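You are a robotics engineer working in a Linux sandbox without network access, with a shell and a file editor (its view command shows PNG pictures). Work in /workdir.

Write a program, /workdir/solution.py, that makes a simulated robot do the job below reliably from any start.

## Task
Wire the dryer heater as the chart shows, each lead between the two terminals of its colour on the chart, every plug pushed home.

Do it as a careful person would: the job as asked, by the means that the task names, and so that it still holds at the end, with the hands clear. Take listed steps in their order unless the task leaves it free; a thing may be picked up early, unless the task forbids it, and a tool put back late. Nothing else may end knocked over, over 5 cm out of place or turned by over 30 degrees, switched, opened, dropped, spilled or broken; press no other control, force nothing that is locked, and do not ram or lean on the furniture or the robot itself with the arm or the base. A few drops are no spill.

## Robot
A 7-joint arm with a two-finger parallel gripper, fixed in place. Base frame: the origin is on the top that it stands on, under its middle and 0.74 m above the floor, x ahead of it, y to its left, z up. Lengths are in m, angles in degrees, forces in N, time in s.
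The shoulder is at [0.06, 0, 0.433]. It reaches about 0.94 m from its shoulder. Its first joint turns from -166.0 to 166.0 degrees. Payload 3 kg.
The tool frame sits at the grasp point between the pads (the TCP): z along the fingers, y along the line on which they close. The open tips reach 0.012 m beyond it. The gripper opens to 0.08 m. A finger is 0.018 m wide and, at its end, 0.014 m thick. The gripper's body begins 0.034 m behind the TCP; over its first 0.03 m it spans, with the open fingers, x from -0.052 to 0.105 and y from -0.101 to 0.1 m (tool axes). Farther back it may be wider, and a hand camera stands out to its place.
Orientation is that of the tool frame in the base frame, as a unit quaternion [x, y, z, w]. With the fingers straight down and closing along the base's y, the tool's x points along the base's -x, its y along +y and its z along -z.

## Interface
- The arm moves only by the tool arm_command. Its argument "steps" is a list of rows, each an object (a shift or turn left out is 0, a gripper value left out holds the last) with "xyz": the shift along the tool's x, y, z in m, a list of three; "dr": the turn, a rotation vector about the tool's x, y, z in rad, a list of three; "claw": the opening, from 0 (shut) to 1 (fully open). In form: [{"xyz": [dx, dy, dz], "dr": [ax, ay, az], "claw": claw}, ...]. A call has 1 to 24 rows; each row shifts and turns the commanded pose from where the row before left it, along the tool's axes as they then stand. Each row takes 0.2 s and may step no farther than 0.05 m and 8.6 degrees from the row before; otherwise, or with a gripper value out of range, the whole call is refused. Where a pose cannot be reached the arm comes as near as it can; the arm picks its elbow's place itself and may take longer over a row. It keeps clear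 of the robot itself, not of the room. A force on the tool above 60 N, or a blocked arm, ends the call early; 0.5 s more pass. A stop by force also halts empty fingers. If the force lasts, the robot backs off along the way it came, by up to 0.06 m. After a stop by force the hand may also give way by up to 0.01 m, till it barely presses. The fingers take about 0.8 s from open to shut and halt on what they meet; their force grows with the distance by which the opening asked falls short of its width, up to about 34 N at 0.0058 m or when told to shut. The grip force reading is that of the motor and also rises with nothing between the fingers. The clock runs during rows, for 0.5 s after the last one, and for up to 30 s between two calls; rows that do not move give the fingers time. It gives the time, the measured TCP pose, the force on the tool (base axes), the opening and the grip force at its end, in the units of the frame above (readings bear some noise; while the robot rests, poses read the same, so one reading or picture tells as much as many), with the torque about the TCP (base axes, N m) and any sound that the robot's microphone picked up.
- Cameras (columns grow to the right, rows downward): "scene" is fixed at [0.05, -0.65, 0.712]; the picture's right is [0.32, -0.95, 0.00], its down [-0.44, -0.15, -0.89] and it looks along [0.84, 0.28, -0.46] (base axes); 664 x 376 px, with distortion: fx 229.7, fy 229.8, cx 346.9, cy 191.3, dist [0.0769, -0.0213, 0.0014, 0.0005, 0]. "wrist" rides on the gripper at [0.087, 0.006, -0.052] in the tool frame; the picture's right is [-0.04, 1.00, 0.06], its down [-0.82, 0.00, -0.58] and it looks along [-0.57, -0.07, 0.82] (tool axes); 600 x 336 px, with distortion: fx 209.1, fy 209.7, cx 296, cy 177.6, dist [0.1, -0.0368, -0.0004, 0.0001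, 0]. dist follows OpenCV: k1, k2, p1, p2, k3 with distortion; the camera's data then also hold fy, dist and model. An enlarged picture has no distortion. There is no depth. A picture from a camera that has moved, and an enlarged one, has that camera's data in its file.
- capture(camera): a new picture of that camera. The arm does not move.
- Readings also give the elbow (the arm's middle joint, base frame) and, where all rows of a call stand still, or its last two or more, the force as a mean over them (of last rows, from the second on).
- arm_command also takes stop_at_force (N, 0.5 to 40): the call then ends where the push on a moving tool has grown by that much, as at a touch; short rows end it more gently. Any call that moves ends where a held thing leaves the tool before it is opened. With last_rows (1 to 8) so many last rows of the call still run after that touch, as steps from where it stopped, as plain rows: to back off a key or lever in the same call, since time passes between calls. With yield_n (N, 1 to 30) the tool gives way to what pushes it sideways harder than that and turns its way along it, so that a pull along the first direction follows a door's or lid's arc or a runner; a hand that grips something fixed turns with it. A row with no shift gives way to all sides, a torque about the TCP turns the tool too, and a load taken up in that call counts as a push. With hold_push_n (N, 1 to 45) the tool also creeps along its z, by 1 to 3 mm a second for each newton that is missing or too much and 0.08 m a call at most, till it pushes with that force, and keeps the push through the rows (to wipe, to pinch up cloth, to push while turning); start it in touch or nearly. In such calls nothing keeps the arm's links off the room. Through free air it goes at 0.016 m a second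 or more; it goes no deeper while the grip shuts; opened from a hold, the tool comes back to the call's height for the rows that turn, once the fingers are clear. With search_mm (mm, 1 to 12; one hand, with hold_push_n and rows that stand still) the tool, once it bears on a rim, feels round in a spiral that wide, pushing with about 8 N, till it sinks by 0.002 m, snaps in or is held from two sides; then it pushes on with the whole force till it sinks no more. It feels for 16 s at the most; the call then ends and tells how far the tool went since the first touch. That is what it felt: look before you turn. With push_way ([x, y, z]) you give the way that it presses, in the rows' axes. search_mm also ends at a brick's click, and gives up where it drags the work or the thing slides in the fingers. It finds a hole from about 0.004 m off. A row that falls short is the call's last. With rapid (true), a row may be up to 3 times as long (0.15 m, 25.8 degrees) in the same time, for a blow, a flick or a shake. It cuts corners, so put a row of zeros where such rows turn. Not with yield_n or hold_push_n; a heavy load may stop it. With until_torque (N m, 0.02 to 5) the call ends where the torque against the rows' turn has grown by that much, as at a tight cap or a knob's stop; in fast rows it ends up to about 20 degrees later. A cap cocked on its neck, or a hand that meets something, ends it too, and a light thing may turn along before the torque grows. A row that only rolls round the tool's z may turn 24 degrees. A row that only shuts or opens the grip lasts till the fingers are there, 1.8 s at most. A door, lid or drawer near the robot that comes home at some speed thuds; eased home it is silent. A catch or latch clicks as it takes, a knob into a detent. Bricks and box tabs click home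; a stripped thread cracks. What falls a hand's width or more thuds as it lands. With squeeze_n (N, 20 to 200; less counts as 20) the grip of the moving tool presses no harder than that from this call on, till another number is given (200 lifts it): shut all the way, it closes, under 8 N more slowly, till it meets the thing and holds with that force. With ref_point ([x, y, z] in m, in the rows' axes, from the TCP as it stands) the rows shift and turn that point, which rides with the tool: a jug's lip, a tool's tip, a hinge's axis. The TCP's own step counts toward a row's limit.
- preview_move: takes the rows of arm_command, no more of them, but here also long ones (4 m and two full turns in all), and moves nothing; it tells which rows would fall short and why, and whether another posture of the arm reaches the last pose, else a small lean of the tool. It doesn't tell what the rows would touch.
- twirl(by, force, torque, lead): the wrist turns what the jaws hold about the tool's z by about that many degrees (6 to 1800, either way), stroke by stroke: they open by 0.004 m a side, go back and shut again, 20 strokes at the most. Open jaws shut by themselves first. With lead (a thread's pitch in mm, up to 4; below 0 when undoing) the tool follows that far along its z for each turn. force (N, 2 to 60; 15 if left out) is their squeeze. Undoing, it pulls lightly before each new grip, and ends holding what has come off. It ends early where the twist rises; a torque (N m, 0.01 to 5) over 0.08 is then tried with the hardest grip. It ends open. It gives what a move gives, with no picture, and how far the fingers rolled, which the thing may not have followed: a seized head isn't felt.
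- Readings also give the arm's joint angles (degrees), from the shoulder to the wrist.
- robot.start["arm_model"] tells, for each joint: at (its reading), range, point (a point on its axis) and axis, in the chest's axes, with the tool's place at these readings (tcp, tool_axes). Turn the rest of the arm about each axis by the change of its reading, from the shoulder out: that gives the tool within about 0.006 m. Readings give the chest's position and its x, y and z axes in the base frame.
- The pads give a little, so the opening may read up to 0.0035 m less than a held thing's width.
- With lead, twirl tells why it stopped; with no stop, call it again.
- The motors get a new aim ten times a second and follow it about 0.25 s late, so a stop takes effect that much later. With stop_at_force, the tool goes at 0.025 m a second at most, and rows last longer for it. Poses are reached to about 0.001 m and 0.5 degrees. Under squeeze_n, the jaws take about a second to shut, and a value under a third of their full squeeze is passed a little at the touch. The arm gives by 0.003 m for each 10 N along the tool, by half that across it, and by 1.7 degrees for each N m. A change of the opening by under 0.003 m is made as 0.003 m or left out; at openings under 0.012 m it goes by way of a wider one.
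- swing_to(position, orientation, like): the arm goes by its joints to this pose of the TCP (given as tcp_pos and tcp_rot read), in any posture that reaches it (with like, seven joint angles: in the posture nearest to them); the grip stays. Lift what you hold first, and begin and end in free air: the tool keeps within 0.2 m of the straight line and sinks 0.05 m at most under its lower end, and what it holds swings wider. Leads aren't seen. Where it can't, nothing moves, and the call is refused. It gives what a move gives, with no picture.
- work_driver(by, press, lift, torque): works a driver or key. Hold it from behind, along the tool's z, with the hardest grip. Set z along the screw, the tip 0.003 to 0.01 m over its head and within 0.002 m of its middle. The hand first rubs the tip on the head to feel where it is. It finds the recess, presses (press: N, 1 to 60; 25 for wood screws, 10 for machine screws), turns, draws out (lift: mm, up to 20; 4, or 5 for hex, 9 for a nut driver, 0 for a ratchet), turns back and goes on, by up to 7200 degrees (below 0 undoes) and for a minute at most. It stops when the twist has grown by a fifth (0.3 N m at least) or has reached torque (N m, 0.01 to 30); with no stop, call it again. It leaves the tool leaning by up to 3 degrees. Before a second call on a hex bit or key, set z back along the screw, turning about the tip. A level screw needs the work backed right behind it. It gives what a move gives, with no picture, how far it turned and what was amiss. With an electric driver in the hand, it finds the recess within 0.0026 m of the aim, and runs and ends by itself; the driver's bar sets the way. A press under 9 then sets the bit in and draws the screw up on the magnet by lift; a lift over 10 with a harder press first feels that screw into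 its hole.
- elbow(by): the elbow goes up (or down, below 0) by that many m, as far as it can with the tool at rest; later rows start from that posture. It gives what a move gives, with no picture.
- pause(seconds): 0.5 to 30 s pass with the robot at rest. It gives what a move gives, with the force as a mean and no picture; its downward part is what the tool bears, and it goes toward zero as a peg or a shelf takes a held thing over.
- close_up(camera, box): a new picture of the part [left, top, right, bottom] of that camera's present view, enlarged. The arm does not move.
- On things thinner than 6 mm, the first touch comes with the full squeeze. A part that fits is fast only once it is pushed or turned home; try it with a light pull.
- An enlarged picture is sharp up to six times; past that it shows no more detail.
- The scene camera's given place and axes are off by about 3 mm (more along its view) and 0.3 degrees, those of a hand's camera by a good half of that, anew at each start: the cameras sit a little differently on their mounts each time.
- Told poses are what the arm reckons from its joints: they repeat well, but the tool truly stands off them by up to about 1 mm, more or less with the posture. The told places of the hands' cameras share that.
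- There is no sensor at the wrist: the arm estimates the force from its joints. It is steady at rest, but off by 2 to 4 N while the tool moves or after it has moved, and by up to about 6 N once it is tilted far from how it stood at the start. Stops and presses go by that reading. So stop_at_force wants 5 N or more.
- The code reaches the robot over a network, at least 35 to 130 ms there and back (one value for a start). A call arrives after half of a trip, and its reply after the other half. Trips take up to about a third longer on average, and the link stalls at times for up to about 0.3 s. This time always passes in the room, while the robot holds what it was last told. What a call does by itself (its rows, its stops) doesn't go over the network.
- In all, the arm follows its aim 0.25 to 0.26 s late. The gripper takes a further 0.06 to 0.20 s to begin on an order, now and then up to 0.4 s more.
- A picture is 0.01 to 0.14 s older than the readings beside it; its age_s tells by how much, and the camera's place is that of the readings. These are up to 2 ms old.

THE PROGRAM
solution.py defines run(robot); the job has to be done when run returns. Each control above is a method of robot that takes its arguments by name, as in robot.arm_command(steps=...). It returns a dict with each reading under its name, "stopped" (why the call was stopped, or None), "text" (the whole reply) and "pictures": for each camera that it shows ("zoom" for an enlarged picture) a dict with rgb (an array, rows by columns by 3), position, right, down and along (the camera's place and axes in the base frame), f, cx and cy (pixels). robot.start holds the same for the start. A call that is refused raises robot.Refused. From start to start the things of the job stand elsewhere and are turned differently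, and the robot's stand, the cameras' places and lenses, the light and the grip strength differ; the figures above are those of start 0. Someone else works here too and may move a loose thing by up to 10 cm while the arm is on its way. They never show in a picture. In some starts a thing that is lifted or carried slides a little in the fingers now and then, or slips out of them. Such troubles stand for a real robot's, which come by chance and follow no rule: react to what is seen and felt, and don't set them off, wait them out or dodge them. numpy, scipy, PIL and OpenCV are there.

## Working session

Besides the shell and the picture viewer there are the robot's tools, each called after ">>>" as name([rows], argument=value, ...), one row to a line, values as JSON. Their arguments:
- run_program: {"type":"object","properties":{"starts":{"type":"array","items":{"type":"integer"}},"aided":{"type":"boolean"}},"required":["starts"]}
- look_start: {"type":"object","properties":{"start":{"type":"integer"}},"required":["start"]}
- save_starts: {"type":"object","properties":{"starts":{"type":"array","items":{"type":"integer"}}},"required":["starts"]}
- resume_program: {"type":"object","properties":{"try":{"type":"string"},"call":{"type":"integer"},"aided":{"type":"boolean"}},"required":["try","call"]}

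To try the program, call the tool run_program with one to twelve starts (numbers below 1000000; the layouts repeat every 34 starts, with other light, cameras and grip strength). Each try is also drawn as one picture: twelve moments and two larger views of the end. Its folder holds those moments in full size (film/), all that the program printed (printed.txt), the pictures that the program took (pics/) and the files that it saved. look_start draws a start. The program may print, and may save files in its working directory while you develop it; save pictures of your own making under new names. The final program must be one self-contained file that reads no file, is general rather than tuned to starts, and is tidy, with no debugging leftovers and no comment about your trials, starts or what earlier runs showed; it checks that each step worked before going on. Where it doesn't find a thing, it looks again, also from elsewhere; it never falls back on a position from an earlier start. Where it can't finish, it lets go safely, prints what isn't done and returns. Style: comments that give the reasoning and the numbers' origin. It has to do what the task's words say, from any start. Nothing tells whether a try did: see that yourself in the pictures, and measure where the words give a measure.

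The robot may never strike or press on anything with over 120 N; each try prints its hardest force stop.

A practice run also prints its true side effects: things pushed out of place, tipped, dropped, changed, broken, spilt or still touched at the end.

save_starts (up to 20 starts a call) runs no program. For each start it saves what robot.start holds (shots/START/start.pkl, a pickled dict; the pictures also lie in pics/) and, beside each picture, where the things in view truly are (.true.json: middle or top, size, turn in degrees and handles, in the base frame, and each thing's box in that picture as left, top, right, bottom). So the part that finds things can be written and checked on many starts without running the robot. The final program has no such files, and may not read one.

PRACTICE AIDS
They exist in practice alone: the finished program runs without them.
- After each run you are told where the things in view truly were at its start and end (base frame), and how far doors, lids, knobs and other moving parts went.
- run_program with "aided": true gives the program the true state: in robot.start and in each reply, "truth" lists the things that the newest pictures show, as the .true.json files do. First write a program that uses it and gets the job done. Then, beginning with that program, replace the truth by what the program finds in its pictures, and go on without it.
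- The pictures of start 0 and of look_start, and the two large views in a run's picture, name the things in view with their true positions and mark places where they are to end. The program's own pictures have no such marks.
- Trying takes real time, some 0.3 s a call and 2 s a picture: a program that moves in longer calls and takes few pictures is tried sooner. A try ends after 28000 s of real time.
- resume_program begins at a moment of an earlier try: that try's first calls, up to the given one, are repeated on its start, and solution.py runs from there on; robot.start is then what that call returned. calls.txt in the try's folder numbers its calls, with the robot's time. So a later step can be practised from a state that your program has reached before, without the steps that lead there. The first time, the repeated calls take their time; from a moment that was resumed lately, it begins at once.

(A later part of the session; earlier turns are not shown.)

View /tmp/scene.png

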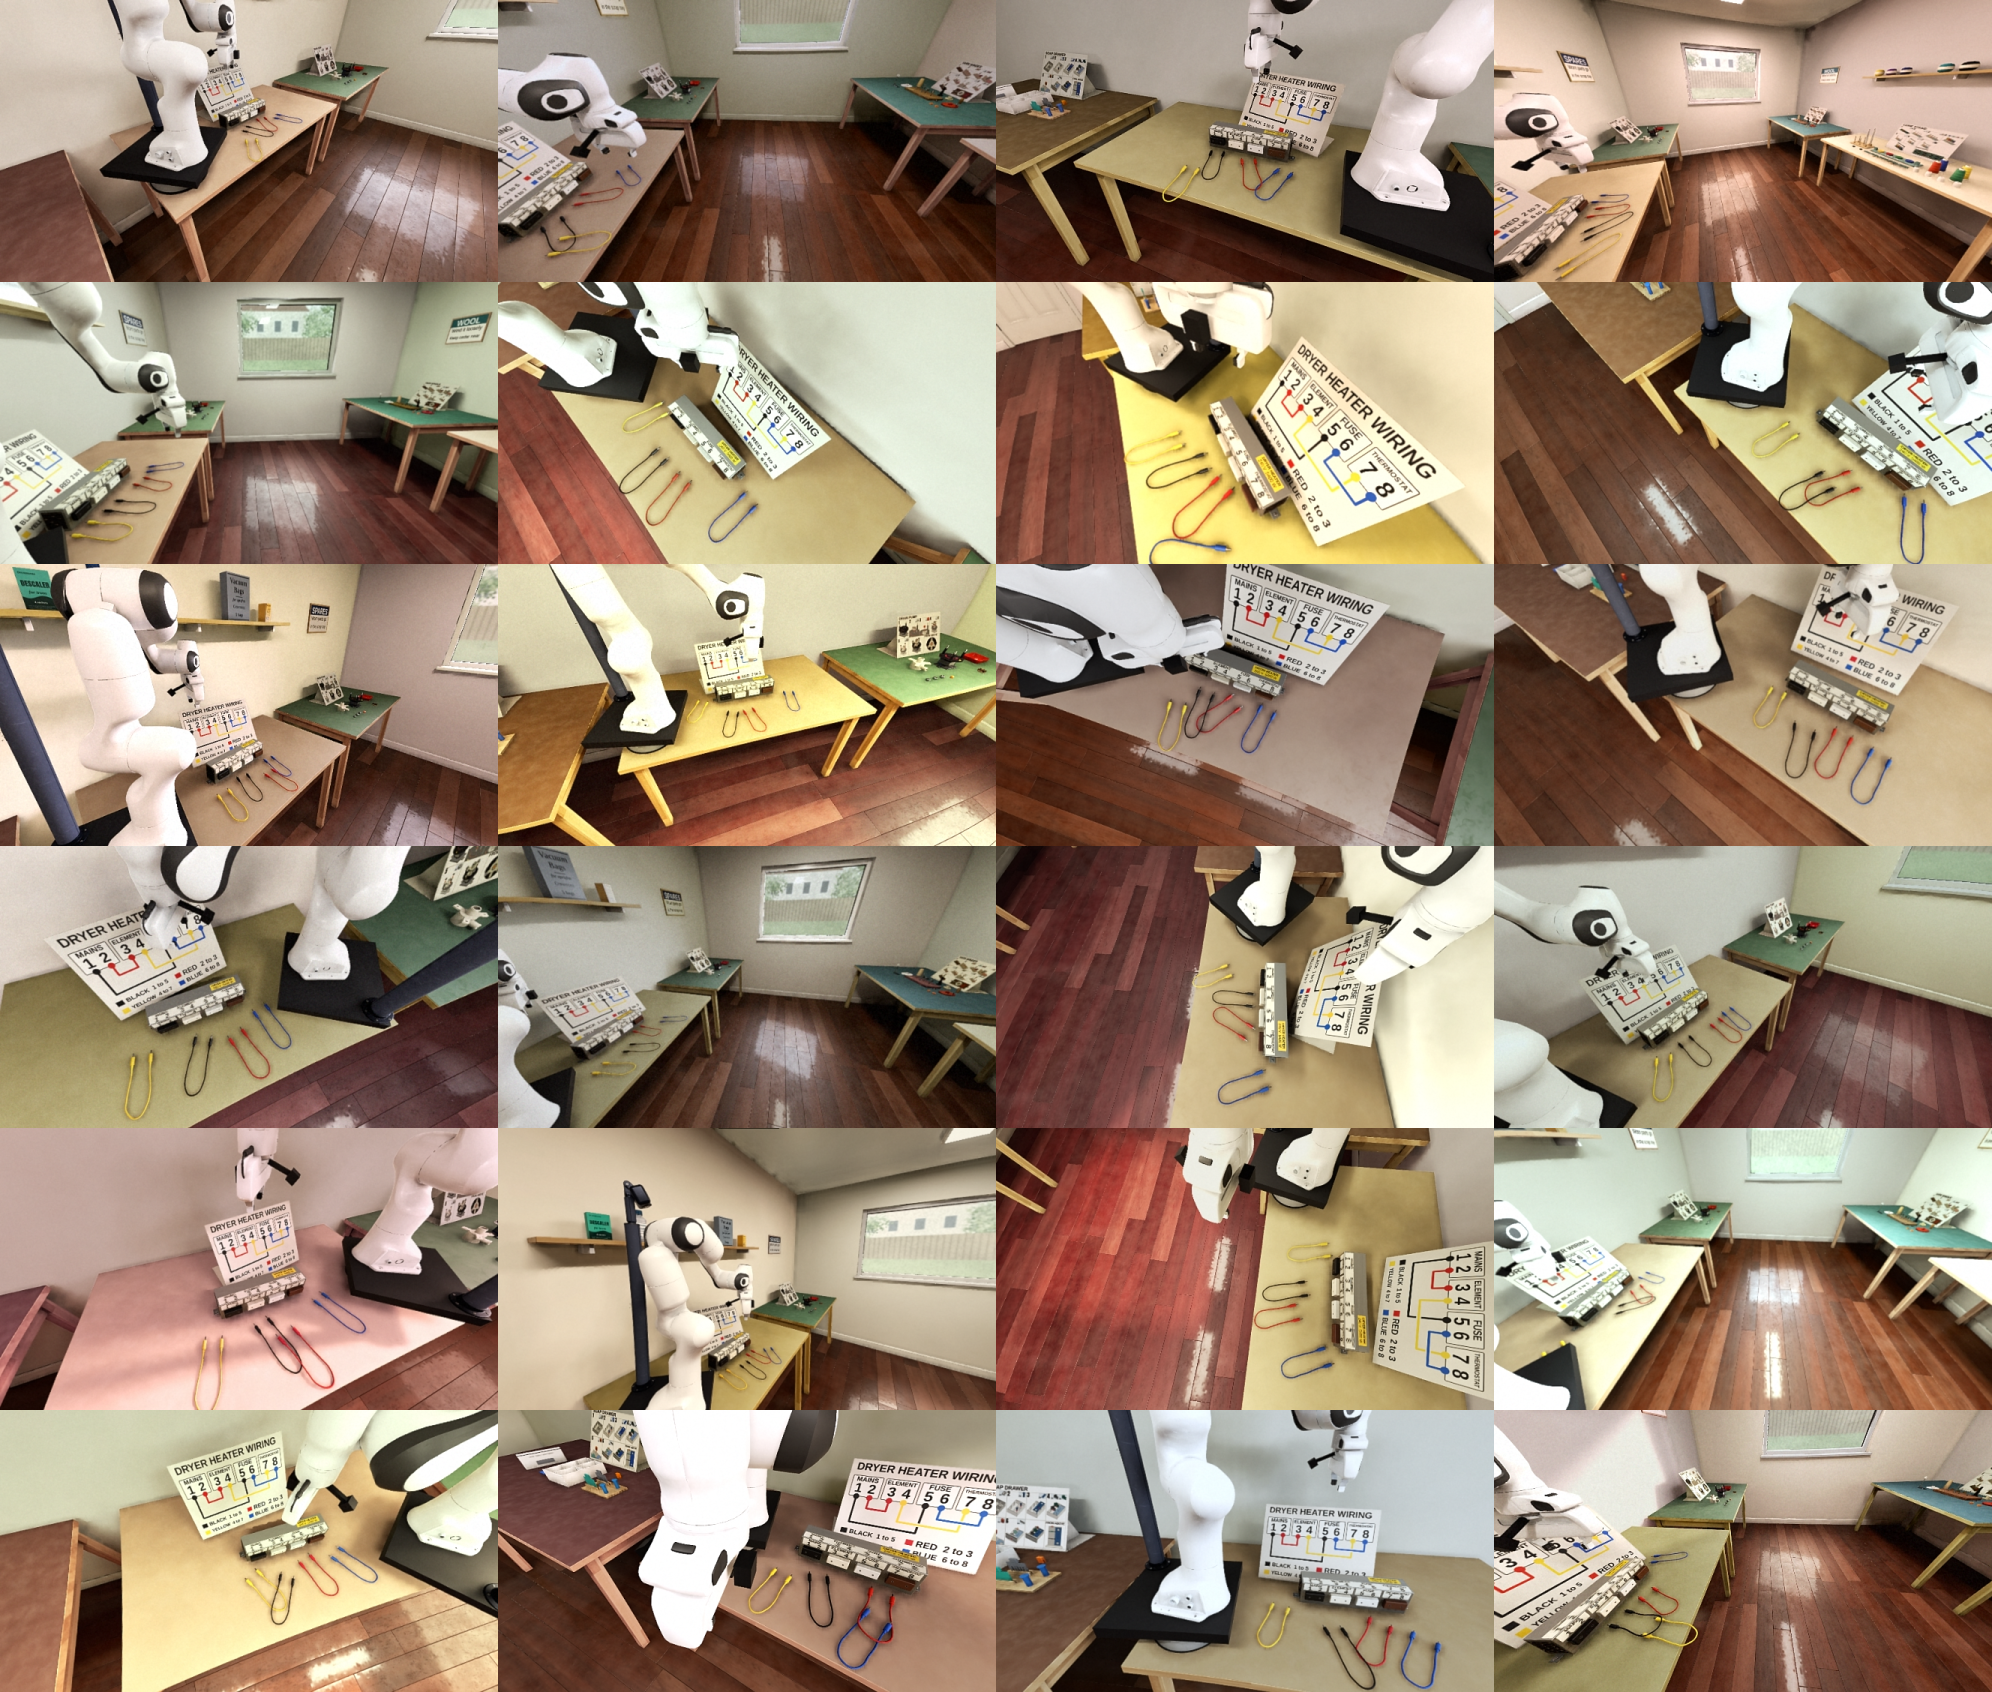

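```bash
mkdir -p /workdir/dev; cd /workdir; cat > dev/lib0.py <<'E'
import numpy as np, cv2, pickle
from scipy.spatial.transform import Rotation as Rot
np.set_printoptions(precision=4,suppress=True,linewidth=200)
UP=np.array([0,0,1.])
def unit(v): v=np.asarray(v,float); return v/np.linalg.norm(v)
def frame(yaw,tilt=0):
    # tool -x points along yaw; tilt>0: fingers point forward
    d=np.array([np.cos(np.radians(yaw)),np.sin(np.radians(yaw)),0]);t=np.radians(tilt)
    z=-UP*np.cos(t)+d*np.sin(t); x=-d*np.cos(t)-UP*np.sin(t)
    return np.column_stack([x,np.cross(z,x),z])
class Arm:
    def __init__(s,robot):
        s.r=robot; s.log=[]; s.take(robot.start)
    def take(s,o):
        s.o=o; s.p=np.array(o['tcp_pos']); s.R=Rot.from_quat(o['tcp_rot']).as_matrix(); return o
    def rows(s,p,R,step=.045,ang=8,claw=None):
        rv=Rot.from_matrix(s.R.T@R).as_rotvec(); dp=np.asarray(p)-s.p
        n=int(max(1,np.ceil(np.linalg.norm(dp)/step),np.ceil(np.degrees(np.linalg.norm(rv))/ang)))
        out=[]
        for i in range(n):
            Ri=s.R@Rot.from_rotvec(rv*i/n).as_matrix()
            row={'xyz':(Ri.T@dp/n).tolist(),'dr':(rv/n).tolist()}
            if claw is not None: row['claw']=claw
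            out.append(row)
        return out
    def move(s,p,R=None,step=.045,claw=None,**k):
        R=s.R if R is None else R
        rows=s.rows(p,R,step,claw=claw)
        for i in range(0,len(rows),24):
            o=s.take(s.r.arm_command(steps=rows[i:i+24],**k))
            if o['stopped']: break
        print('move err',(s.p-p)*1000,np.degrees(Rot.from_matrix(s.R.T@R).as_rotvec()),o['stopped'],o['force'],o['joint angles'],o['grip_width'],o['time'],list(o['pictures']))
        return o
    def cap(s,cam='wrist'):
        o=s.r.capture(camera=cam); pic=o['pictures'][cam]; s.log.append(dict(pic,tcp=s.p,R=s.R)); return pic
    def zoom(s,box,cam='wrist'):
        o=s.r.close_up(camera=cam,box=[int(b) for b in box]); pic=o['pictures']['zoom']; s.log.append(dict(pic,tcp=s.p,R=s.R)); 
        print(box,{k:(v if k!='rgb' else v.shape) for k,v in pic.items()}); return pic
    def save(s): pickle.dump(s.log,open('log.pkl','wb'))
def project(pic,P):
    M=np.array([pic['right'],pic['down'],pic['along']]); c=(np.atleast_2d(P)-pic['position'])@M.T
    K=np.array([[pic['f'],0,pic['cx']],[0,pic.get('fy',pic['f']),pic['cy']],[0,0,1]])
    return cv2.projectPoints(c,np.zeros(3),np.zeros(3),K,np.array(pic.get('dist',np.zeros(5)),float))[0][:,0]
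def boxat(pic,P,z):
    u,v=project(pic,P)[0];h,w=pic['rgb'].shape[:2]
    u=np.clip(u,w/2/z,w-w/2/z);v=np.clip(v,h/2/z,h-h/2/z)
    return [u-w/2/z,v-h/2/z,u+w/2/z,v+h/2/z]
E
cat dev/lib0.py > solution.py; cat >> solution.py <<'E'
def run(robot):
    a=Arm(robot)
    H=np.array([.56,.13,.03]); yaw=60; d=np.array([np.cos(np.radians(yaw)),np.sin(np.radians(yaw)),0]); s=np.cross(d,UP)
    o=a.move(H-d*.12+UP*.1,frame(yaw)); print(o['text'])
    p=a.cap(); 
    a.zoom([0,0,600,336])
    a.zoom([150,60,450,228])
    a.zoom([150,100,300,184])
    a.zoom([300,100,400,200])
    a.move(H-d*.08+UP*.04-s*.07,frame(yaw)); p=a.cap(); a.zoom([150,30,450,198])
    a.move(H-d*.08+UP*.04+s*.07,frame(yaw)); p=a.cap(); a.zoom([150,30,450,198])
    p=a.cap('scene'); a.zoom(boxat(p,a.p,5),'scene')
    P=np.array([.619,.024,.005])
    a.move(P+UP*.04,frame(57)); p=a.cap(); a.zoom(boxat(p,P,4))
    a.move(P+UP*.06,frame(-33)); p=a.cap(); a.zoom(boxat(p,P,5))
    print(robot.capture(camera='wrist')['text'])
    print(robot.preview_move(steps=[{'xyz':[-.1,0,0]},{'xyz':[-.6,0,0]}]))
    print(robot.preview_move(steps=[{'xyz':[-.1,0,0]}]))
    print(robot.preview_move(steps=[{'dr':[0,0,3]}]))
    a.save()
E
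```

```text
(no output)
```

>>> run_program(starts=[0], aided=true)

```text
start 0: the program ran to its end; ended at 8 s after 24 calls; force stops 2, the hardest at 61 N; side effects: none; picture: runs/005_start0/film.png
truly, at the start (base frame, m): yellow lead middle [0.259, -0.015, 0.002]; yellow plug middle [0.264, 0.086, 0.005], turned -19.0 degrees; yellow plug middle [0.317, 0.068, 0.005], turned -19.0 degrees; black lead middle [0.474, -0.097, 0.004]; black plug middle [0.427, -0.003, 0.005], turned 16.0 degrees; black plug middle [0.48, 0.0, 0.006], turned 13.0 degrees; red lead middle [0.543, -0.042, 0.002]; red plug middle [0.573, 0.055, 0.005], turned -30.0 degrees; red plug middle [0.619, 0.024, 0.005], turned -33.0 degrees; blue lead middle [0.637, -0.085, 0.002]; blue plug middle [0.673, 0.01, 0.005], turned -36.0 degrees; blue plug middle [0.718, -0.023, 0.005], turned -36.0 degrees
truly, at the end (base frame, m): yellow lead middle [0.259, -0.015, 0.002]; yellow plug middle [0.264, 0.086, 0.005], turned -19.0 degrees; yellow plug middle [0.317, 0.068, 0.005], turned -19.0 degrees; black lead middle [0.474, -0.097, 0.004]; black plug middle [0.427, -0.003, 0.005], turned 16.0 degrees; black plug middle [0.48, 0.0, 0.006], turned 13.0 degrees; red lead middle [0.543, -0.042, 0.002]; red plug middle [0.573, 0.055, 0.005], turned -30.0 degrees; red plug middle [0.619, 0.024, 0.005], turned -33.0 degrees; blue lead middle [0.637, -0.085, 0.002]; blue plug middle [0.673, 0.01, 0.005], turned -36.0 degrees; blue plug middle [0.718, -0.023, 0.005], turned -36.0 degrees; wiring chart middle [0.435, 0.327, 0.135], turned -7.0 degrees
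7, 0.135], 'size': [0.429, 0.197, 0.271], 'yaw': -7.0, 'tilt': 0, 'foot_top_z': [0.0, 0.271]}], 'pictures': {}}
{'stopped': None, 'text': 'would fall short: row 1 (row 1: joint 1, 3, 7 at its end (1 is at the shoulder); short by 0.002 m and 52.0 degrees; another posture of the arm reaches the last pose)', 'would fall short': 'row 1 (row 1: joint 1, 3, 7 at its end (1 is at the shoulder); short by 0.002 m and 52.0 degrees; another posture of the arm reaches the last pose)', 'truth': [{'name': 'yellow lead', 'centre': [0.259, -0.015, 0.002], 'corners': [[0.257, -0.074, 0.002], [0.31, 0.048, 0.005], [0.257, 0.066, 0.005], [0.224, -0.06, 0.002]], 'top_z': 0.005}, {'name': 'yellow plug', 'centre': [0.264, 0.086, 0.005], 'size': [0.011, 0.011, 0.047], 'yaw': -19.0, 'tilt': 90, 'foot_top_z': [0.0, 0.011]}, {'name': 'yellow plug', 'centre': [0.317, 0.068, 0.005], 'size': [0.011, 0.011, 0.047], 'yaw': -19.0, 'tilt': 90, 'foot_top_z': [0.0, 0.011]}, {'name': 'black lead', 'centre': [0.474, -0.097, 0.004], 'corners': [[0.474, -0.162, 0.002], [0.505, -0.151, 0.003], [0.484, -0.021, 0.006], [0.433, -0.024, 0.005]], 'top_z': 0.006}, {'name': 'black plug', 'centre': [0.427, -0.003, 0.005], 'size': [0.011, 0.011, 0.047], 'yaw': 16.0, 'tilt': 90, 'foot_top_z': [-0.001, 0.011]}, {'name': 'black plug', 'centre': [0.48, 0.0, 0.006], 'size': [0.011, 0.011, 0.047], 'yaw': 13.0, 'tilt': 87, 'foot_top_z': [-0.001, 0.013]}, {'name': 'red lead', 'centre': [0.543, -0.042, 0.002], 'corners': [[0.53, -0.1, 0.002], [0.607, 0.006, 0.005], [0.562, 0.036, 0.005], [0.496, -0.072, 0.002]], 'top_z': 0.005}, {'name': 'red plug', 'centre': [0.573, 0.055, 0.005], 'size': [0.011, 0.011, 0.047], 'yaw': -30.0, 'tilt': 90, 'foot_top_z': [0.0, 0.011]}, {'name': 'red plug', 'centre': [0.619, 0.024, 0.005], 'size':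 [0.011, 0.011, 0.047], 'yaw': -33.0, 'tilt': 90, 'foot_top_z': [0.0, 0.011]}, {'name': 'blue lead', 'centre': [0.637, -0.085, 0.002], 'corners': [[0.617, -0.144, 0.002], [0.705, -0.04, 0.005], [0.66, -0.007, 0.005], [0.587, -0.122, 0.002]], 'top_z': 0.005}, {'name': 'blue plug', 'centre': [0.673, 0.01, 0.005], 'size': [0.011, 0.011, 0.047], 'yaw': -36.0, 'tilt': 90, 'foot_top_z': [0.0, 0.011]}, {'name': 'blue plug', 'centre': [0.718, -0.023, 0.005], 'size': [0.011, 0.011, 0.047], 'yaw': -36.0, 'tilt': 90, 'foot_top_z': [0.0, 0.011]}, {'name': 'wiring chart', 'centre': [0.435, 0.327, 0.135], 'size': [0.429, 0.197, 0.271], 'yaw': -7.0, 'tilt': 0, 'foot_top_z': [0.0, 0.271]}], 'pictures': {}}
```

```bash
cd /workdir/runs/005_start0; ls . pics; cut -c1-420 printed.txt; cat calls.txt | cut -c1-200
```

```text
.:
calls.txt
film
film.png
log.pkl
pics
printed.txt
solution.py

pics:
000_scene.json
000_scene.png
000_wrist.json
000_wrist.png
002_wrist.json
002_wrist.png
003_zoom.json
003_zoom.png
004_zoom.json
004_zoom.png
005_zoom.json
005_zoom.png
006_zoom.json
006_zoom.png
008_wrist.json
008_wrist.png
009_zoom.json
009_zoom.png
012_wrist.json
012_wrist.png
013_zoom.json
013_zoom.png
014_scene.json
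014_scene.png
015_zoom.json
015_zoom.png
017_wrist.json
017_wrist.png
018_zoom.json
018_zoom.png
020_wrist.json
020_wrist.png
021_zoom.json
021_zoom.png
022_wrist.json
022_wrist.png
move err [-0.5    0.523 -0.2  ] [ 0.0153 -0.2557  0.1006] None [0.7, -0.1, 1.2] [131.7, -32.2, -137.9, 141.5, -58.9, 25.0, -14.6] 0.0799 2.4 []
time: 2.4
tcp_pos: [0.4995, 0.0266, 0.1298]
tcp_rot: [-0.501, 0.866, -0.001, -0.002]
force: [0.7, -0.1, 1.2]
moment: [0.13, 0.04, 0.2]
grip_width: 0.0799
finger_force: 0.0
joint angles: [131.7, -32.2, -137.9, 141.5, -58.9, 25.0, -14.6]
elbow: [0.2481, -0.1271, 0.668]
joints allow a turn about the tool's z of: [150.0, -200.0]
chest position: [-0.0, 0.0, 0.433]
chest axes: [[1.0, 0.0001, 0.0], [-0.0001, 1.0, 0.0], [0.0, 0.0, 1.0]]
[0, 0, 600, 336] {'position': array([ 0.4512, -0.0456,  0.1817]), 'right': array([-0.845 ,  0.5319, -0.0556]), 'down': array([0.4104, 0.7117, 0.5701]), 'along': array([ 0.3428,  0.4589, -0.8197]), 'f': 204.0, 'cx': 290.8, 'cy': 178.4, 'age_s': 0.107, 'rgb': (332, 600, 3)}
[150, 60, 450, 228] {'position': array([ 0.4511, -0.0456,  0.1817]), 'right': array([-0.8447,  0.5325, -0.0555]), 'down': array([0.4108, 0.7112, 0.5704]), 'along': array([ 0.3431,  0.459 , -0.8195]), 'f': 422.8, 'cx': 292.6, 'cy': 230.7, 'age_s': 0.09, 'rgb': (332, 600, 3)}
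[150, 100, 300, 184] {'position': array([ 0.451 , -0.0457,  0.1817]), 'right': array([-0.8445,  0.5328, -0.0554]), 'down': array([0.411 , 0.7108, 0.5708]), 'along': array([ 0.3435,  0.4592, -0.8193]), 'f': 839.5, 'cx': 574.3, 'cy': 306.4, 'age_s': 0.107, 'rgb': (332, 600, 3)}
[300, 100, 400, 200] {'position': array([ 0.451 , -0.0457,  0.1817]), 'right': array([-0.8444,  0.533 , -0.0553]), 'down': array([0.4111, 0.7106, 0.5711]), 'along': array([ 0.3437,  0.4594, -0.8191]), 'f': 703.5, 'cx': 122.3, 'cy': 256.7, 'age_s': 0.08, 'rgb': (332, 600, 3)}
move err [  8.1218 -14.618   12.2   ] [ 0.2137 -0.1411  0.1006] stopped in row 3: the force on the tool passed its limit at 61 N (the readings are from after the stop); the commanded pose is now the measured one [0.0, -2.6, 2.3] [134.4, -43.5, -137.2, 139.9, -79.7, 28.4, 6.6] 0.0799 4.0 []
[150, 30, 450, 198] {'position': array([0.4193, 0.0086, 0.1342]), 'right': array([-0.8452,  0.5318, -0.0528]), 'down': array([0.4106, 0.7094, 0.5729]), 'along': array([ 0.3421,  0.4626, -0.8179]), 'f': 428.6, 'cx': 292.5, 'cy': 290.2, 'age_s': 0.093, 'rgb': (332, 600, 3)}
move err [ 0.8782 -0.818   0.5   ] [ 0.0573 -0.0993 -0.0978] None [-1.1, -0.5, 0.7] [133.5, -53.3, -137.1, 121.4, -69.5, 35.8, -12.1] 0.0799 5.2 []
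[150, 30, 450, 198] {'position': array([ 0.5324, -0.0472,  0.1225]), 'right': array([-0.8433,  0.5345, -0.057 ]), 'down': array([0.4112, 0.7097, 0.5721]), 'along': array([ 0.3462,  0.459 , -0.8182]), 'f': 428.6, 'cx': 292.5, 'cy': 290.2, 'age_s': 0.102, 'rgb': (332, 600, 3)}
[np.float64(162.92767368620505), np.float64(213.10720877106365), np.float64(295.7276736862051), np.float64(288.30720877106364)] {'position': array([ 0.05 , -0.65 ,  0.712]), 'right': array([ 0.3213, -0.947 ,  0.    ]), 'down': array([-0.4376, -0.1485, -0.8868]), 'along': array([ 0.8398,  0.285 , -0.4621]), 'f': 1165.4, 'cx': 913.4, 'cy': -105.1, 'age_s': 0.109, 'rgb': (377, 664, 3)}
move err [-0.6 -0.1  0. ] [-0.3653  0.1927 -0.1813] None [0.5, -0.3, 1.2] [137.2, -59.7, -138.9, 112.5, -69.4, 37.2, -11.3] 0.0799 6.3 []
[np.float64(224.5723763928931), np.float64(166.90495550778093), np.float64(374.5723763928931), np.float64(250.90495550778093)] {'position': array([ 0.5652, -0.0454,  0.0964]), 'right': array([-0.8126,  0.5798, -0.0607]), 'down': array([0.4455, 0.6848, 0.5767]), 'along': array([ 0.3759,  0.4416, -0.8147]), 'f': 835.6, 'cx': 288.2, 'cy': 46.3, 'age_s': 0.091, 'rgb': (332, 600, 3)}
move err [ 0.  -2.1 -9.6] [ 1.1182  0.4152 55.7304] stopped in row 7: the force on the tool passed its limit at 60 N (the readings are from after the stop); the commanded pose is now the measured one [-0.4, -0.1, 1.0] [134.8, -59.5, -136.8, 113.4, -69.1, 37.8, 21.7] 0.0799 8.2 []
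[np.float64(243.5467241642935), np.float64(164.3453337352089), np.float64(363.5467241642935), np.float64(231.54533373520889)] {'position': array([ 0.5356, -0.0074,  0.1057]), 'right': array([-0.347 ,  0.9369, -0.0429]), 'down': array([0.7506, 0.3049, 0.5862]), 'along': array([ 0.5623,  0.1712, -0.809 ]), 'f': 1043.9, 'cx': 265.8, 'cy': 67.6, 'age_s': 0.088, 'rgb': (332, 600, 3)}
taken
{'stopped': None, 'text': 'would fall short: row 2 (row 2: joint 1, 2 at its end (1 is at the shoulder); short by 0.468 m and 0.0 degrees; no clear posture reaches the last pose from here)', 'would fall short': 'row 2 (row 2: joint 1, 2 at its end (1 is at the shoulder); short by 0.468 m and 0.0 degrees; no clear posture reaches the last pose from here)', 'truth': [{'name': 'yellow lead', 'centre': [0.259, -0.015, 0.
{'stopped': None, 'text': 'every row is in reach', 'every row is in reach': '', 'truth': [{'name': 'yellow lead', 'centre': [0.259, -0.015, 0.002], 'corners': [[0.257, -0.074, 0.002], [0.31, 0.048, 0.005], [0.257, 0.066, 0.005], [0.224, -0.06, 0.002]], 'top_z': 0.005}, {'name': 'yellow plug', 'centre': [0.264, 0.086, 0.005], 'size': [0.011, 0.011, 0.047], 'yaw': -19.0, 'tilt': 90, 'foot_top_z': [0.0, 0.011]}, {'name'
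{'stopped': None, 'text': 'would fall short: row 1 (row 1: joint 1, 3, 7 at its end (1 is at the shoulder); short by 0.002 m and 52.0 degrees; another posture of the arm reaches the last pose)', 'would fall short': 'row 1 (row 1: joint 1, 3, 7 at its end (1 is at the shoulder); short by 0.002 m and 52.0 degrees; another posture of the arm reaches the last pose)', 'truth': [{'name': 'yellow lead', 'centre': [0.259, -0
1 2.4 s arm_command
2 2.5 s capture
3 2.5 s close_up
4 2.6 s close_up
5 2.6 s close_up
6 2.6 s close_up
7 4.0 s arm_command
8 4.0 s capture
9 4.1 s close_up
10 5.2 s arm_command
11 5.2 s capture
12 5.3 s close_up
13 5.3 s capture
14 5.4 s close_up
15 6.3 s arm_command
16 6.4 s capture
17 6.4 s close_up
18 8.2 s arm_command
19 8.2 s capture
20 8.3 s close_up
21 8.3 s capture
22 8.4 s preview_move
23 8.4 s preview_move
24 8.4 s preview_move
```

View /workdir/runs/005_start0/film.png

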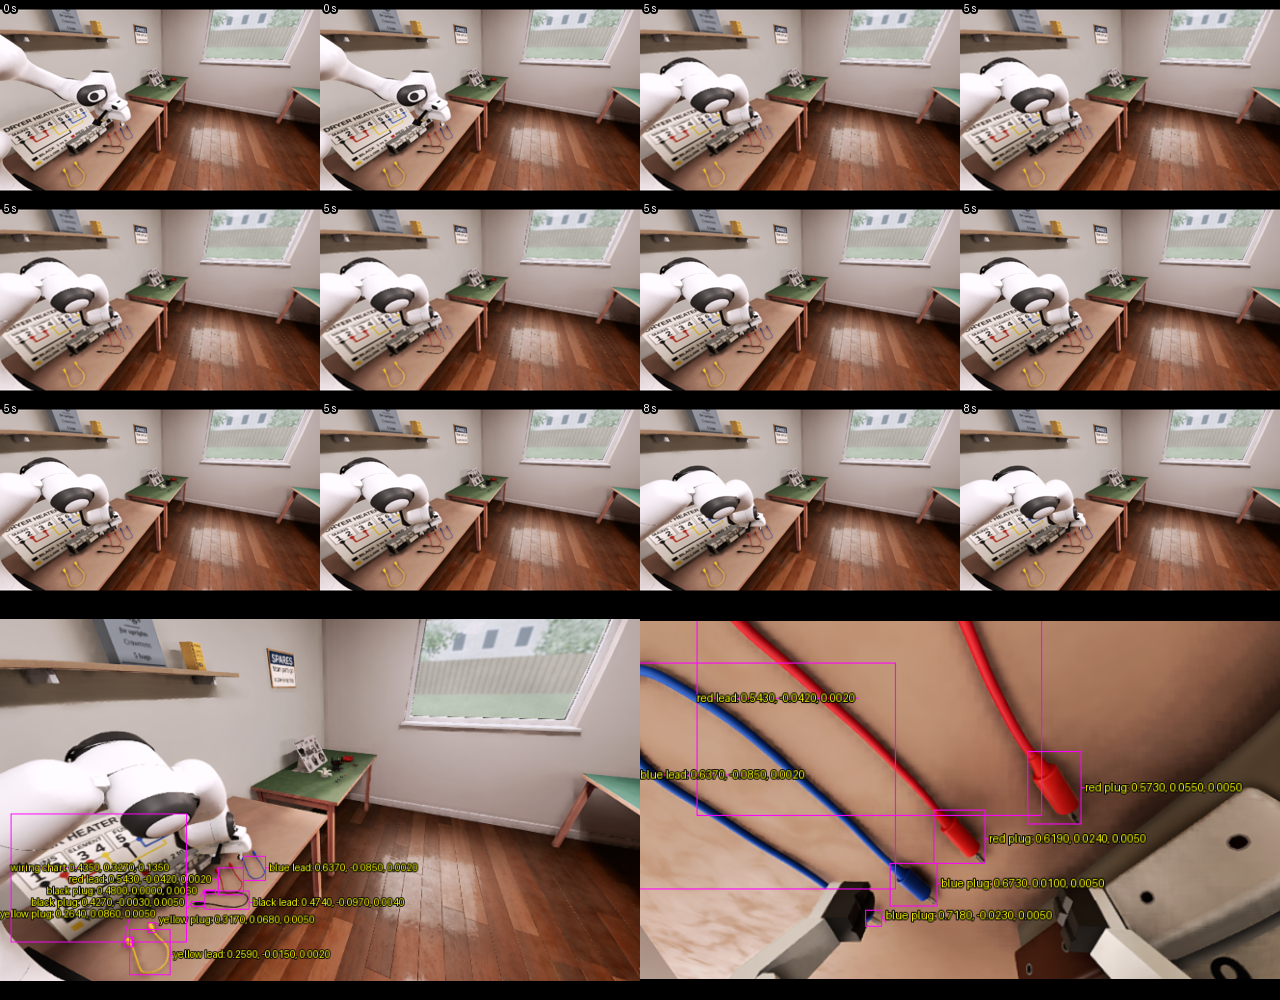

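```bash
cd /workdir; cat > dev/mont.py <<'E'
import sys,cv2,numpy as np
def mont(fs,cols=3,out='/tmp/m.png',W=600,H=336):
    ims=[]
    for f in fs:
        im=cv2.imread(f) if isinstance(f,str) else f
        s=min(W/im.shape[1],H/im.shape[0]); im=cv2.resize(im,None,fx=s,fy=s,interpolation=cv2.INTER_AREA if s<1 else cv2.INTER_CUBIC)[:H,:W]
        if im.ndim==2: im=np.dstack([im]*3)
        c=np.zeros((H,W,3),np.uint8); c[:im.shape[0],:im.shape[1]]=im
        if isinstance(f,str): cv2.putText(c,f.split('/')[-1][:-4],(3,12),0,.45,(0,255,0),1)
        ims.append(c)
    while len(ims)%cols: ims.append(np.zeros((H,W,3),np.uint8))
    cv2.imwrite(out,np.vstack([np.hstack(ims[i:i+cols]) for i in range(0,len(ims),cols)]))
if __name__=='__main__':
    mont(sys.argv[2:],int(sys.argv[1]))
E
cd runs/005_start0/pics; python3 /workdir/dev/mont.py 3 002_wrist.png 003_zoom.png 004_zoom.png 008_wrist.png 012_wrist.png 015_zoom.png 017_wrist.png 018_zoom.png 021_zoom.png
```

```text
(no output)
```

View /tmp/m.png

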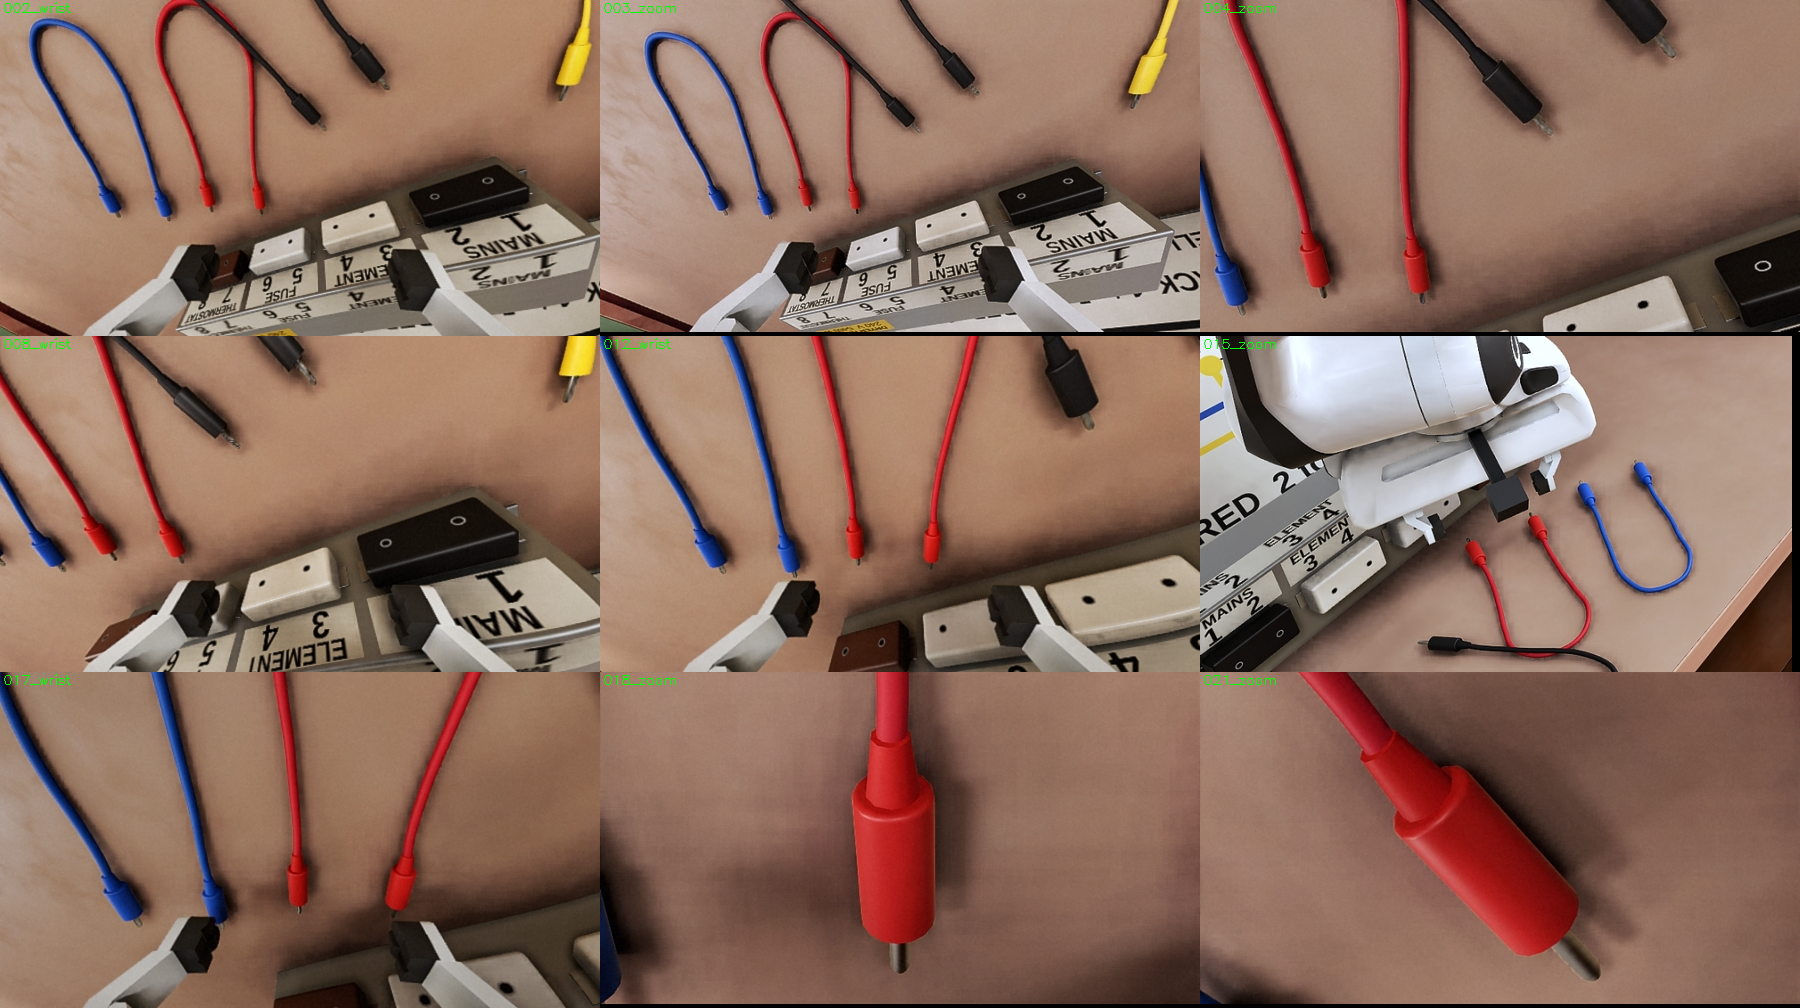

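```bash
cd /workdir; cat > dev/tri.py <<'E'
import json,cv2,numpy as np
np.set_printoptions(precision=4,suppress=True,linewidth=200)
def load(f):
    p=json.load(open(f+'.json')); p={k:(np.array(v) if isinstance(v,list) else v) for k,v in p.items()}; p['rgb']=cv2.imread(f+'.png')[...,::-1].copy(); return p
def ray(p,uv):
    K=np.array([[p['f'],0,p['cx']],[0,p.get('fy',p['f']),p['cy']],[0,0,1]])
    x,y=cv2.undistortPoints(np.array([[uv]],float),K,np.array(p.get('dist',np.zeros(5)),float))[0,0]
    d=x*p['right']+y*p['down']+p['along']; return d/np.linalg.norm(d)
def tri(*obs):
    A=0;b=0
    for p,uv in obs:
        d=ray(p,uv);M=np.eye(3)-np.outer(d,d);A=A+M;b=b+M@p['position']
    X=np.linalg.solve(A,b); return X,max(np.linalg.norm(np.cross(X-p['position'],ray(p,uv))) for p,uv in obs)
def onz(p,uv,z):
    d=ray(p,uv); return p['position']+d*(z-p['position'][2])/d[2]
E
cat > /tmp/a.py <<'E'
import sys;sys.path.insert(0,'/workdir/dev')
from tri import *
D='runs/005_start0/pics/'
a,b,c,z=[load(D+n) for n in ['002_wrist','008_wrist','012_wrist','018_zoom']]
print(1,tri((a,(488,181)),(b,(458,520-336))))
print(2,tri((a,(435,196)),(b,(386,542-336))))
print(3,tri((a,(371,215)),(b,(307,568-336)),(c,(1169-600,582-336))))
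print(4,tri((a,(336,226)),(b,(263,582-336)),(c,(1089-600,600-336))))
print(6,tri((a,(263,249)),(c,(942-600,628-336))))
print(7,tri((a,(225,261)),(c,(881-600,642-336))))
for uv in [(892,735),(893,790),(897,935),(899,973),(853,800),(935,800)]: print(onz(z,(uv[0]-600,uv[1]-672),.0055))
E
python3 /tmp/a.py
```

```text
1 (array([0.3918, 0.0972, 0.0497]), np.float64(0.0003320781315377035))
2 (array([0.4237, 0.0974, 0.0475]), np.float64(0.00011803169023727181))
3 (array([0.4722, 0.0965, 0.0459]), np.float64(0.00031751214060484563))
4 (array([0.5052, 0.0951, 0.0457]), np.float64(0.0005429085076023929))
6 (array([0.5881, 0.0917, 0.0446]), np.float64(0.0010749866685250131))
7 (array([0.633 , 0.0841, 0.0481]), np.float64(0.0008743448660809993))
[0.6083 0.0064 0.0055]
[0.6138 0.0144 0.0055]
[0.6311 0.04   0.0055]
[0.6364 0.0481 0.0055]
[0.6198 0.0128 0.0055]
[0.6098 0.0192 0.0055]
```

```bash
cd /workdir; sed -i "s/^        print(box,.*; return pic/        return pic/" dev/lib0.py; cat dev/lib0.py > solution.py; cat >> solution.py <<'E'
def run(robot):
    a=Arm(robot)
    H=np.array([.53,.094,.046]); yaw=88; d=np.array([np.cos(np.radians(yaw)),np.sin(np.radians(yaw)),0]); s=np.cross(d,UP)
    def look(p,R,T,z):
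        a.move(p,R); a.take(robot.pause(seconds=.5)); q=a.cap(); a.zoom(boxat(q,T,z))
    look(H-d*.14+UP*.09,frame(yaw,25),H,1.5)
    look(H-d*.09+UP*.04-s*.1,frame(yaw,30),H-s*.1,2)
    look(H-d*.09+UP*.04+s*.1,frame(yaw,30),H+s*.1,2)
    p=a.cap('scene'); a.zoom(boxat(p,a.p,6),'scene')
    a.move(H-d*.09+UP*.2,frame(yaw,0))
    look(H+d*.0+UP*.2,frame(yaw,-20),H,1.5)
    look(H-d*.02+UP*.15-s*.2,frame(yaw-80,0),H-s*.14,2)
    a.move(np.array([.35,-.3,.3]),frame(-40,0),claw=0.14)
    p=a.cap('scene'); a.zoom(boxat(p,a.p+UP*.04,3),'scene'); a.zoom(boxat(p,a.p,6),'scene')
    q=a.cap(); a.zoom(boxat(q,a.p,3))
    a.move(np.array([.35,-.4,.62]),frame(-50,0),claw=0.14)
    p=a.cap('scene'); a.zoom(boxat(p,a.p+UP*.04,3),'scene'); a.zoom(boxat(p,a.p,6),'scene')
    a.move(np.array([.35,-.4,.62]),frame(40,0),claw=0.14)
    p=a.cap('scene'); a.zoom(boxat(p,a.p+UP*.04,3),'scene'); a.zoom(boxat(p,a.p,6),'scene')
    a.save()
E
```

```text
(no output)
```

>>> run_program(starts=[0])

```text
start 0: the program ran to its end; ended at 27 s after 37 calls; force stops 0; side effects: none; picture: runs/006_start0/film.png
truly, at the start (base frame, m): yellow lead middle [0.259, -0.015, 0.002]; yellow plug middle [0.264, 0.086, 0.005], turned -19.0 degrees; yellow plug middle [0.317, 0.068, 0.005], turned -19.0 degrees; black lead middle [0.474, -0.097, 0.004]; black plug middle [0.427, -0.003, 0.005], turned 16.0 degrees; black plug middle [0.48, 0.0, 0.006], turned 13.0 degrees; red lead middle [0.543, -0.042, 0.002]; red plug middle [0.573, 0.055, 0.005], turned -30.0 degrees; red plug middle [0.619, 0.024, 0.005], turned -33.0 degrees; blue lead middle [0.637, -0.085, 0.002]; blue plug middle [0.673, 0.01, 0.005], turned -36.0 degrees; blue plug middle [0.718, -0.023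, 0.005], turned -36.0 degrees
truly, at the end (base frame, m): yellow lead middle [0.259, -0.015, 0.002]; yellow plug middle [0.264, 0.086, 0.005], turned -19.0 degrees; yellow plug middle [0.317, 0.068, 0.005], turned -19.0 degrees; black lead middle [0.474, -0.097, 0.004]; black plug middle [0.427, -0.003, 0.005], turned 16.0 degrees; black plug middle [0.48, 0.0, 0.006], turned 13.0 degrees; red lead middle [0.543, -0.042, 0.002]; blue lead middle [0.637, -0.085, 0.002]
move err [-0.9141  0.0147  0.    ] [0.1455 0.1618 0.141 ] None [-0.1, -0.2, 0.8] [99.5, -53.6, -122.3, 135.9, -44.1, 31.4, -77.5] 0.0799 3.0 []
move err [ 0.58   -0.0448 -0.2   ] [ 0.0244 -0.1586 -0.0197] None [-0.1, -0.7, 0.2] [101.6, -53.8, -134.5, 148.9, -55.6, 15.0, -71.9] 0.0799 5.5 []
move err [ 0.5019 -0.1649  0.7   ] [ 0.104  -0.0817 -0.041 ] None [-0.2, -0.8, 0.5] [116.7, -69.0, -126.6, 114.2, -42.4, 34.5, -77.7] 0.0799 8.4 []
move err [-1.259  -0.6548 -0.6   ] [-0.1564  0.3269 -0.2688] None [1.3, -0.2, 1.8] [100.9, -25.3, -104.2, 141.8, -40.8, 38.8, -58.7] 0.0799 11.1 []
move err [0.7 0.4 0.4] [-0.0217 -0.5365 -0.0631] None [-0.8, -0.4, 0.9] [132.9, -23.0, -115.8, 133.3, -50.4, 56.6, -35.0] 0.0799 12.3 []
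move err [-0.3238 -1.0921 -0.7   ] [0.2205 0.1302 0.0243] None [0.6, 0.3, 2.0] [147.0, 16.1, -114.6, 173.8, 49.7, 19.6, -24.4] 0.0799 16.2 []
move err [-1.5  0.   0.2] [0.2252 0.2838 0.0142] None [0.2, -1.0, 0.8] [71.1, 22.0, -114.6, 150.6, 30.4, 42.9, -28.3] 0.0116 19.8 []
move err [ 2.2  0.  -0.1] [ 0.1522  0.0554 -0.1584] None [0.3, 0.1, 1.6] [62.3, 20.5, -127.7, 102.7, 16.2, 90.1, -17.0] 0.0116 23.0 []
move err [-0.6  0.5  0.3] [ 0.0099 -0.3621 -0.0142] None [0.4, 0.5, -0.5] [77.0, 16.1, -138.4, 103.3, 10.3, 88.8, -102.7] 0.0116 26.8 []
```

```bash
cd /workdir/runs/006_start0/pics; python3 /workdir/dev/mont.py 3 $(ls *zoom.png | sed -n '1,6p;7p;9,13p'); ls *zoom.png
```

```text
004_zoom.png
009_zoom.png
013_zoom.png
015_zoom.png
020_zoom.png
025_zoom.png
028_zoom.png
029_zoom.png
031_zoom.png
034_zoom.png
035_zoom.png
038_zoom.png
039_zoom.png
```

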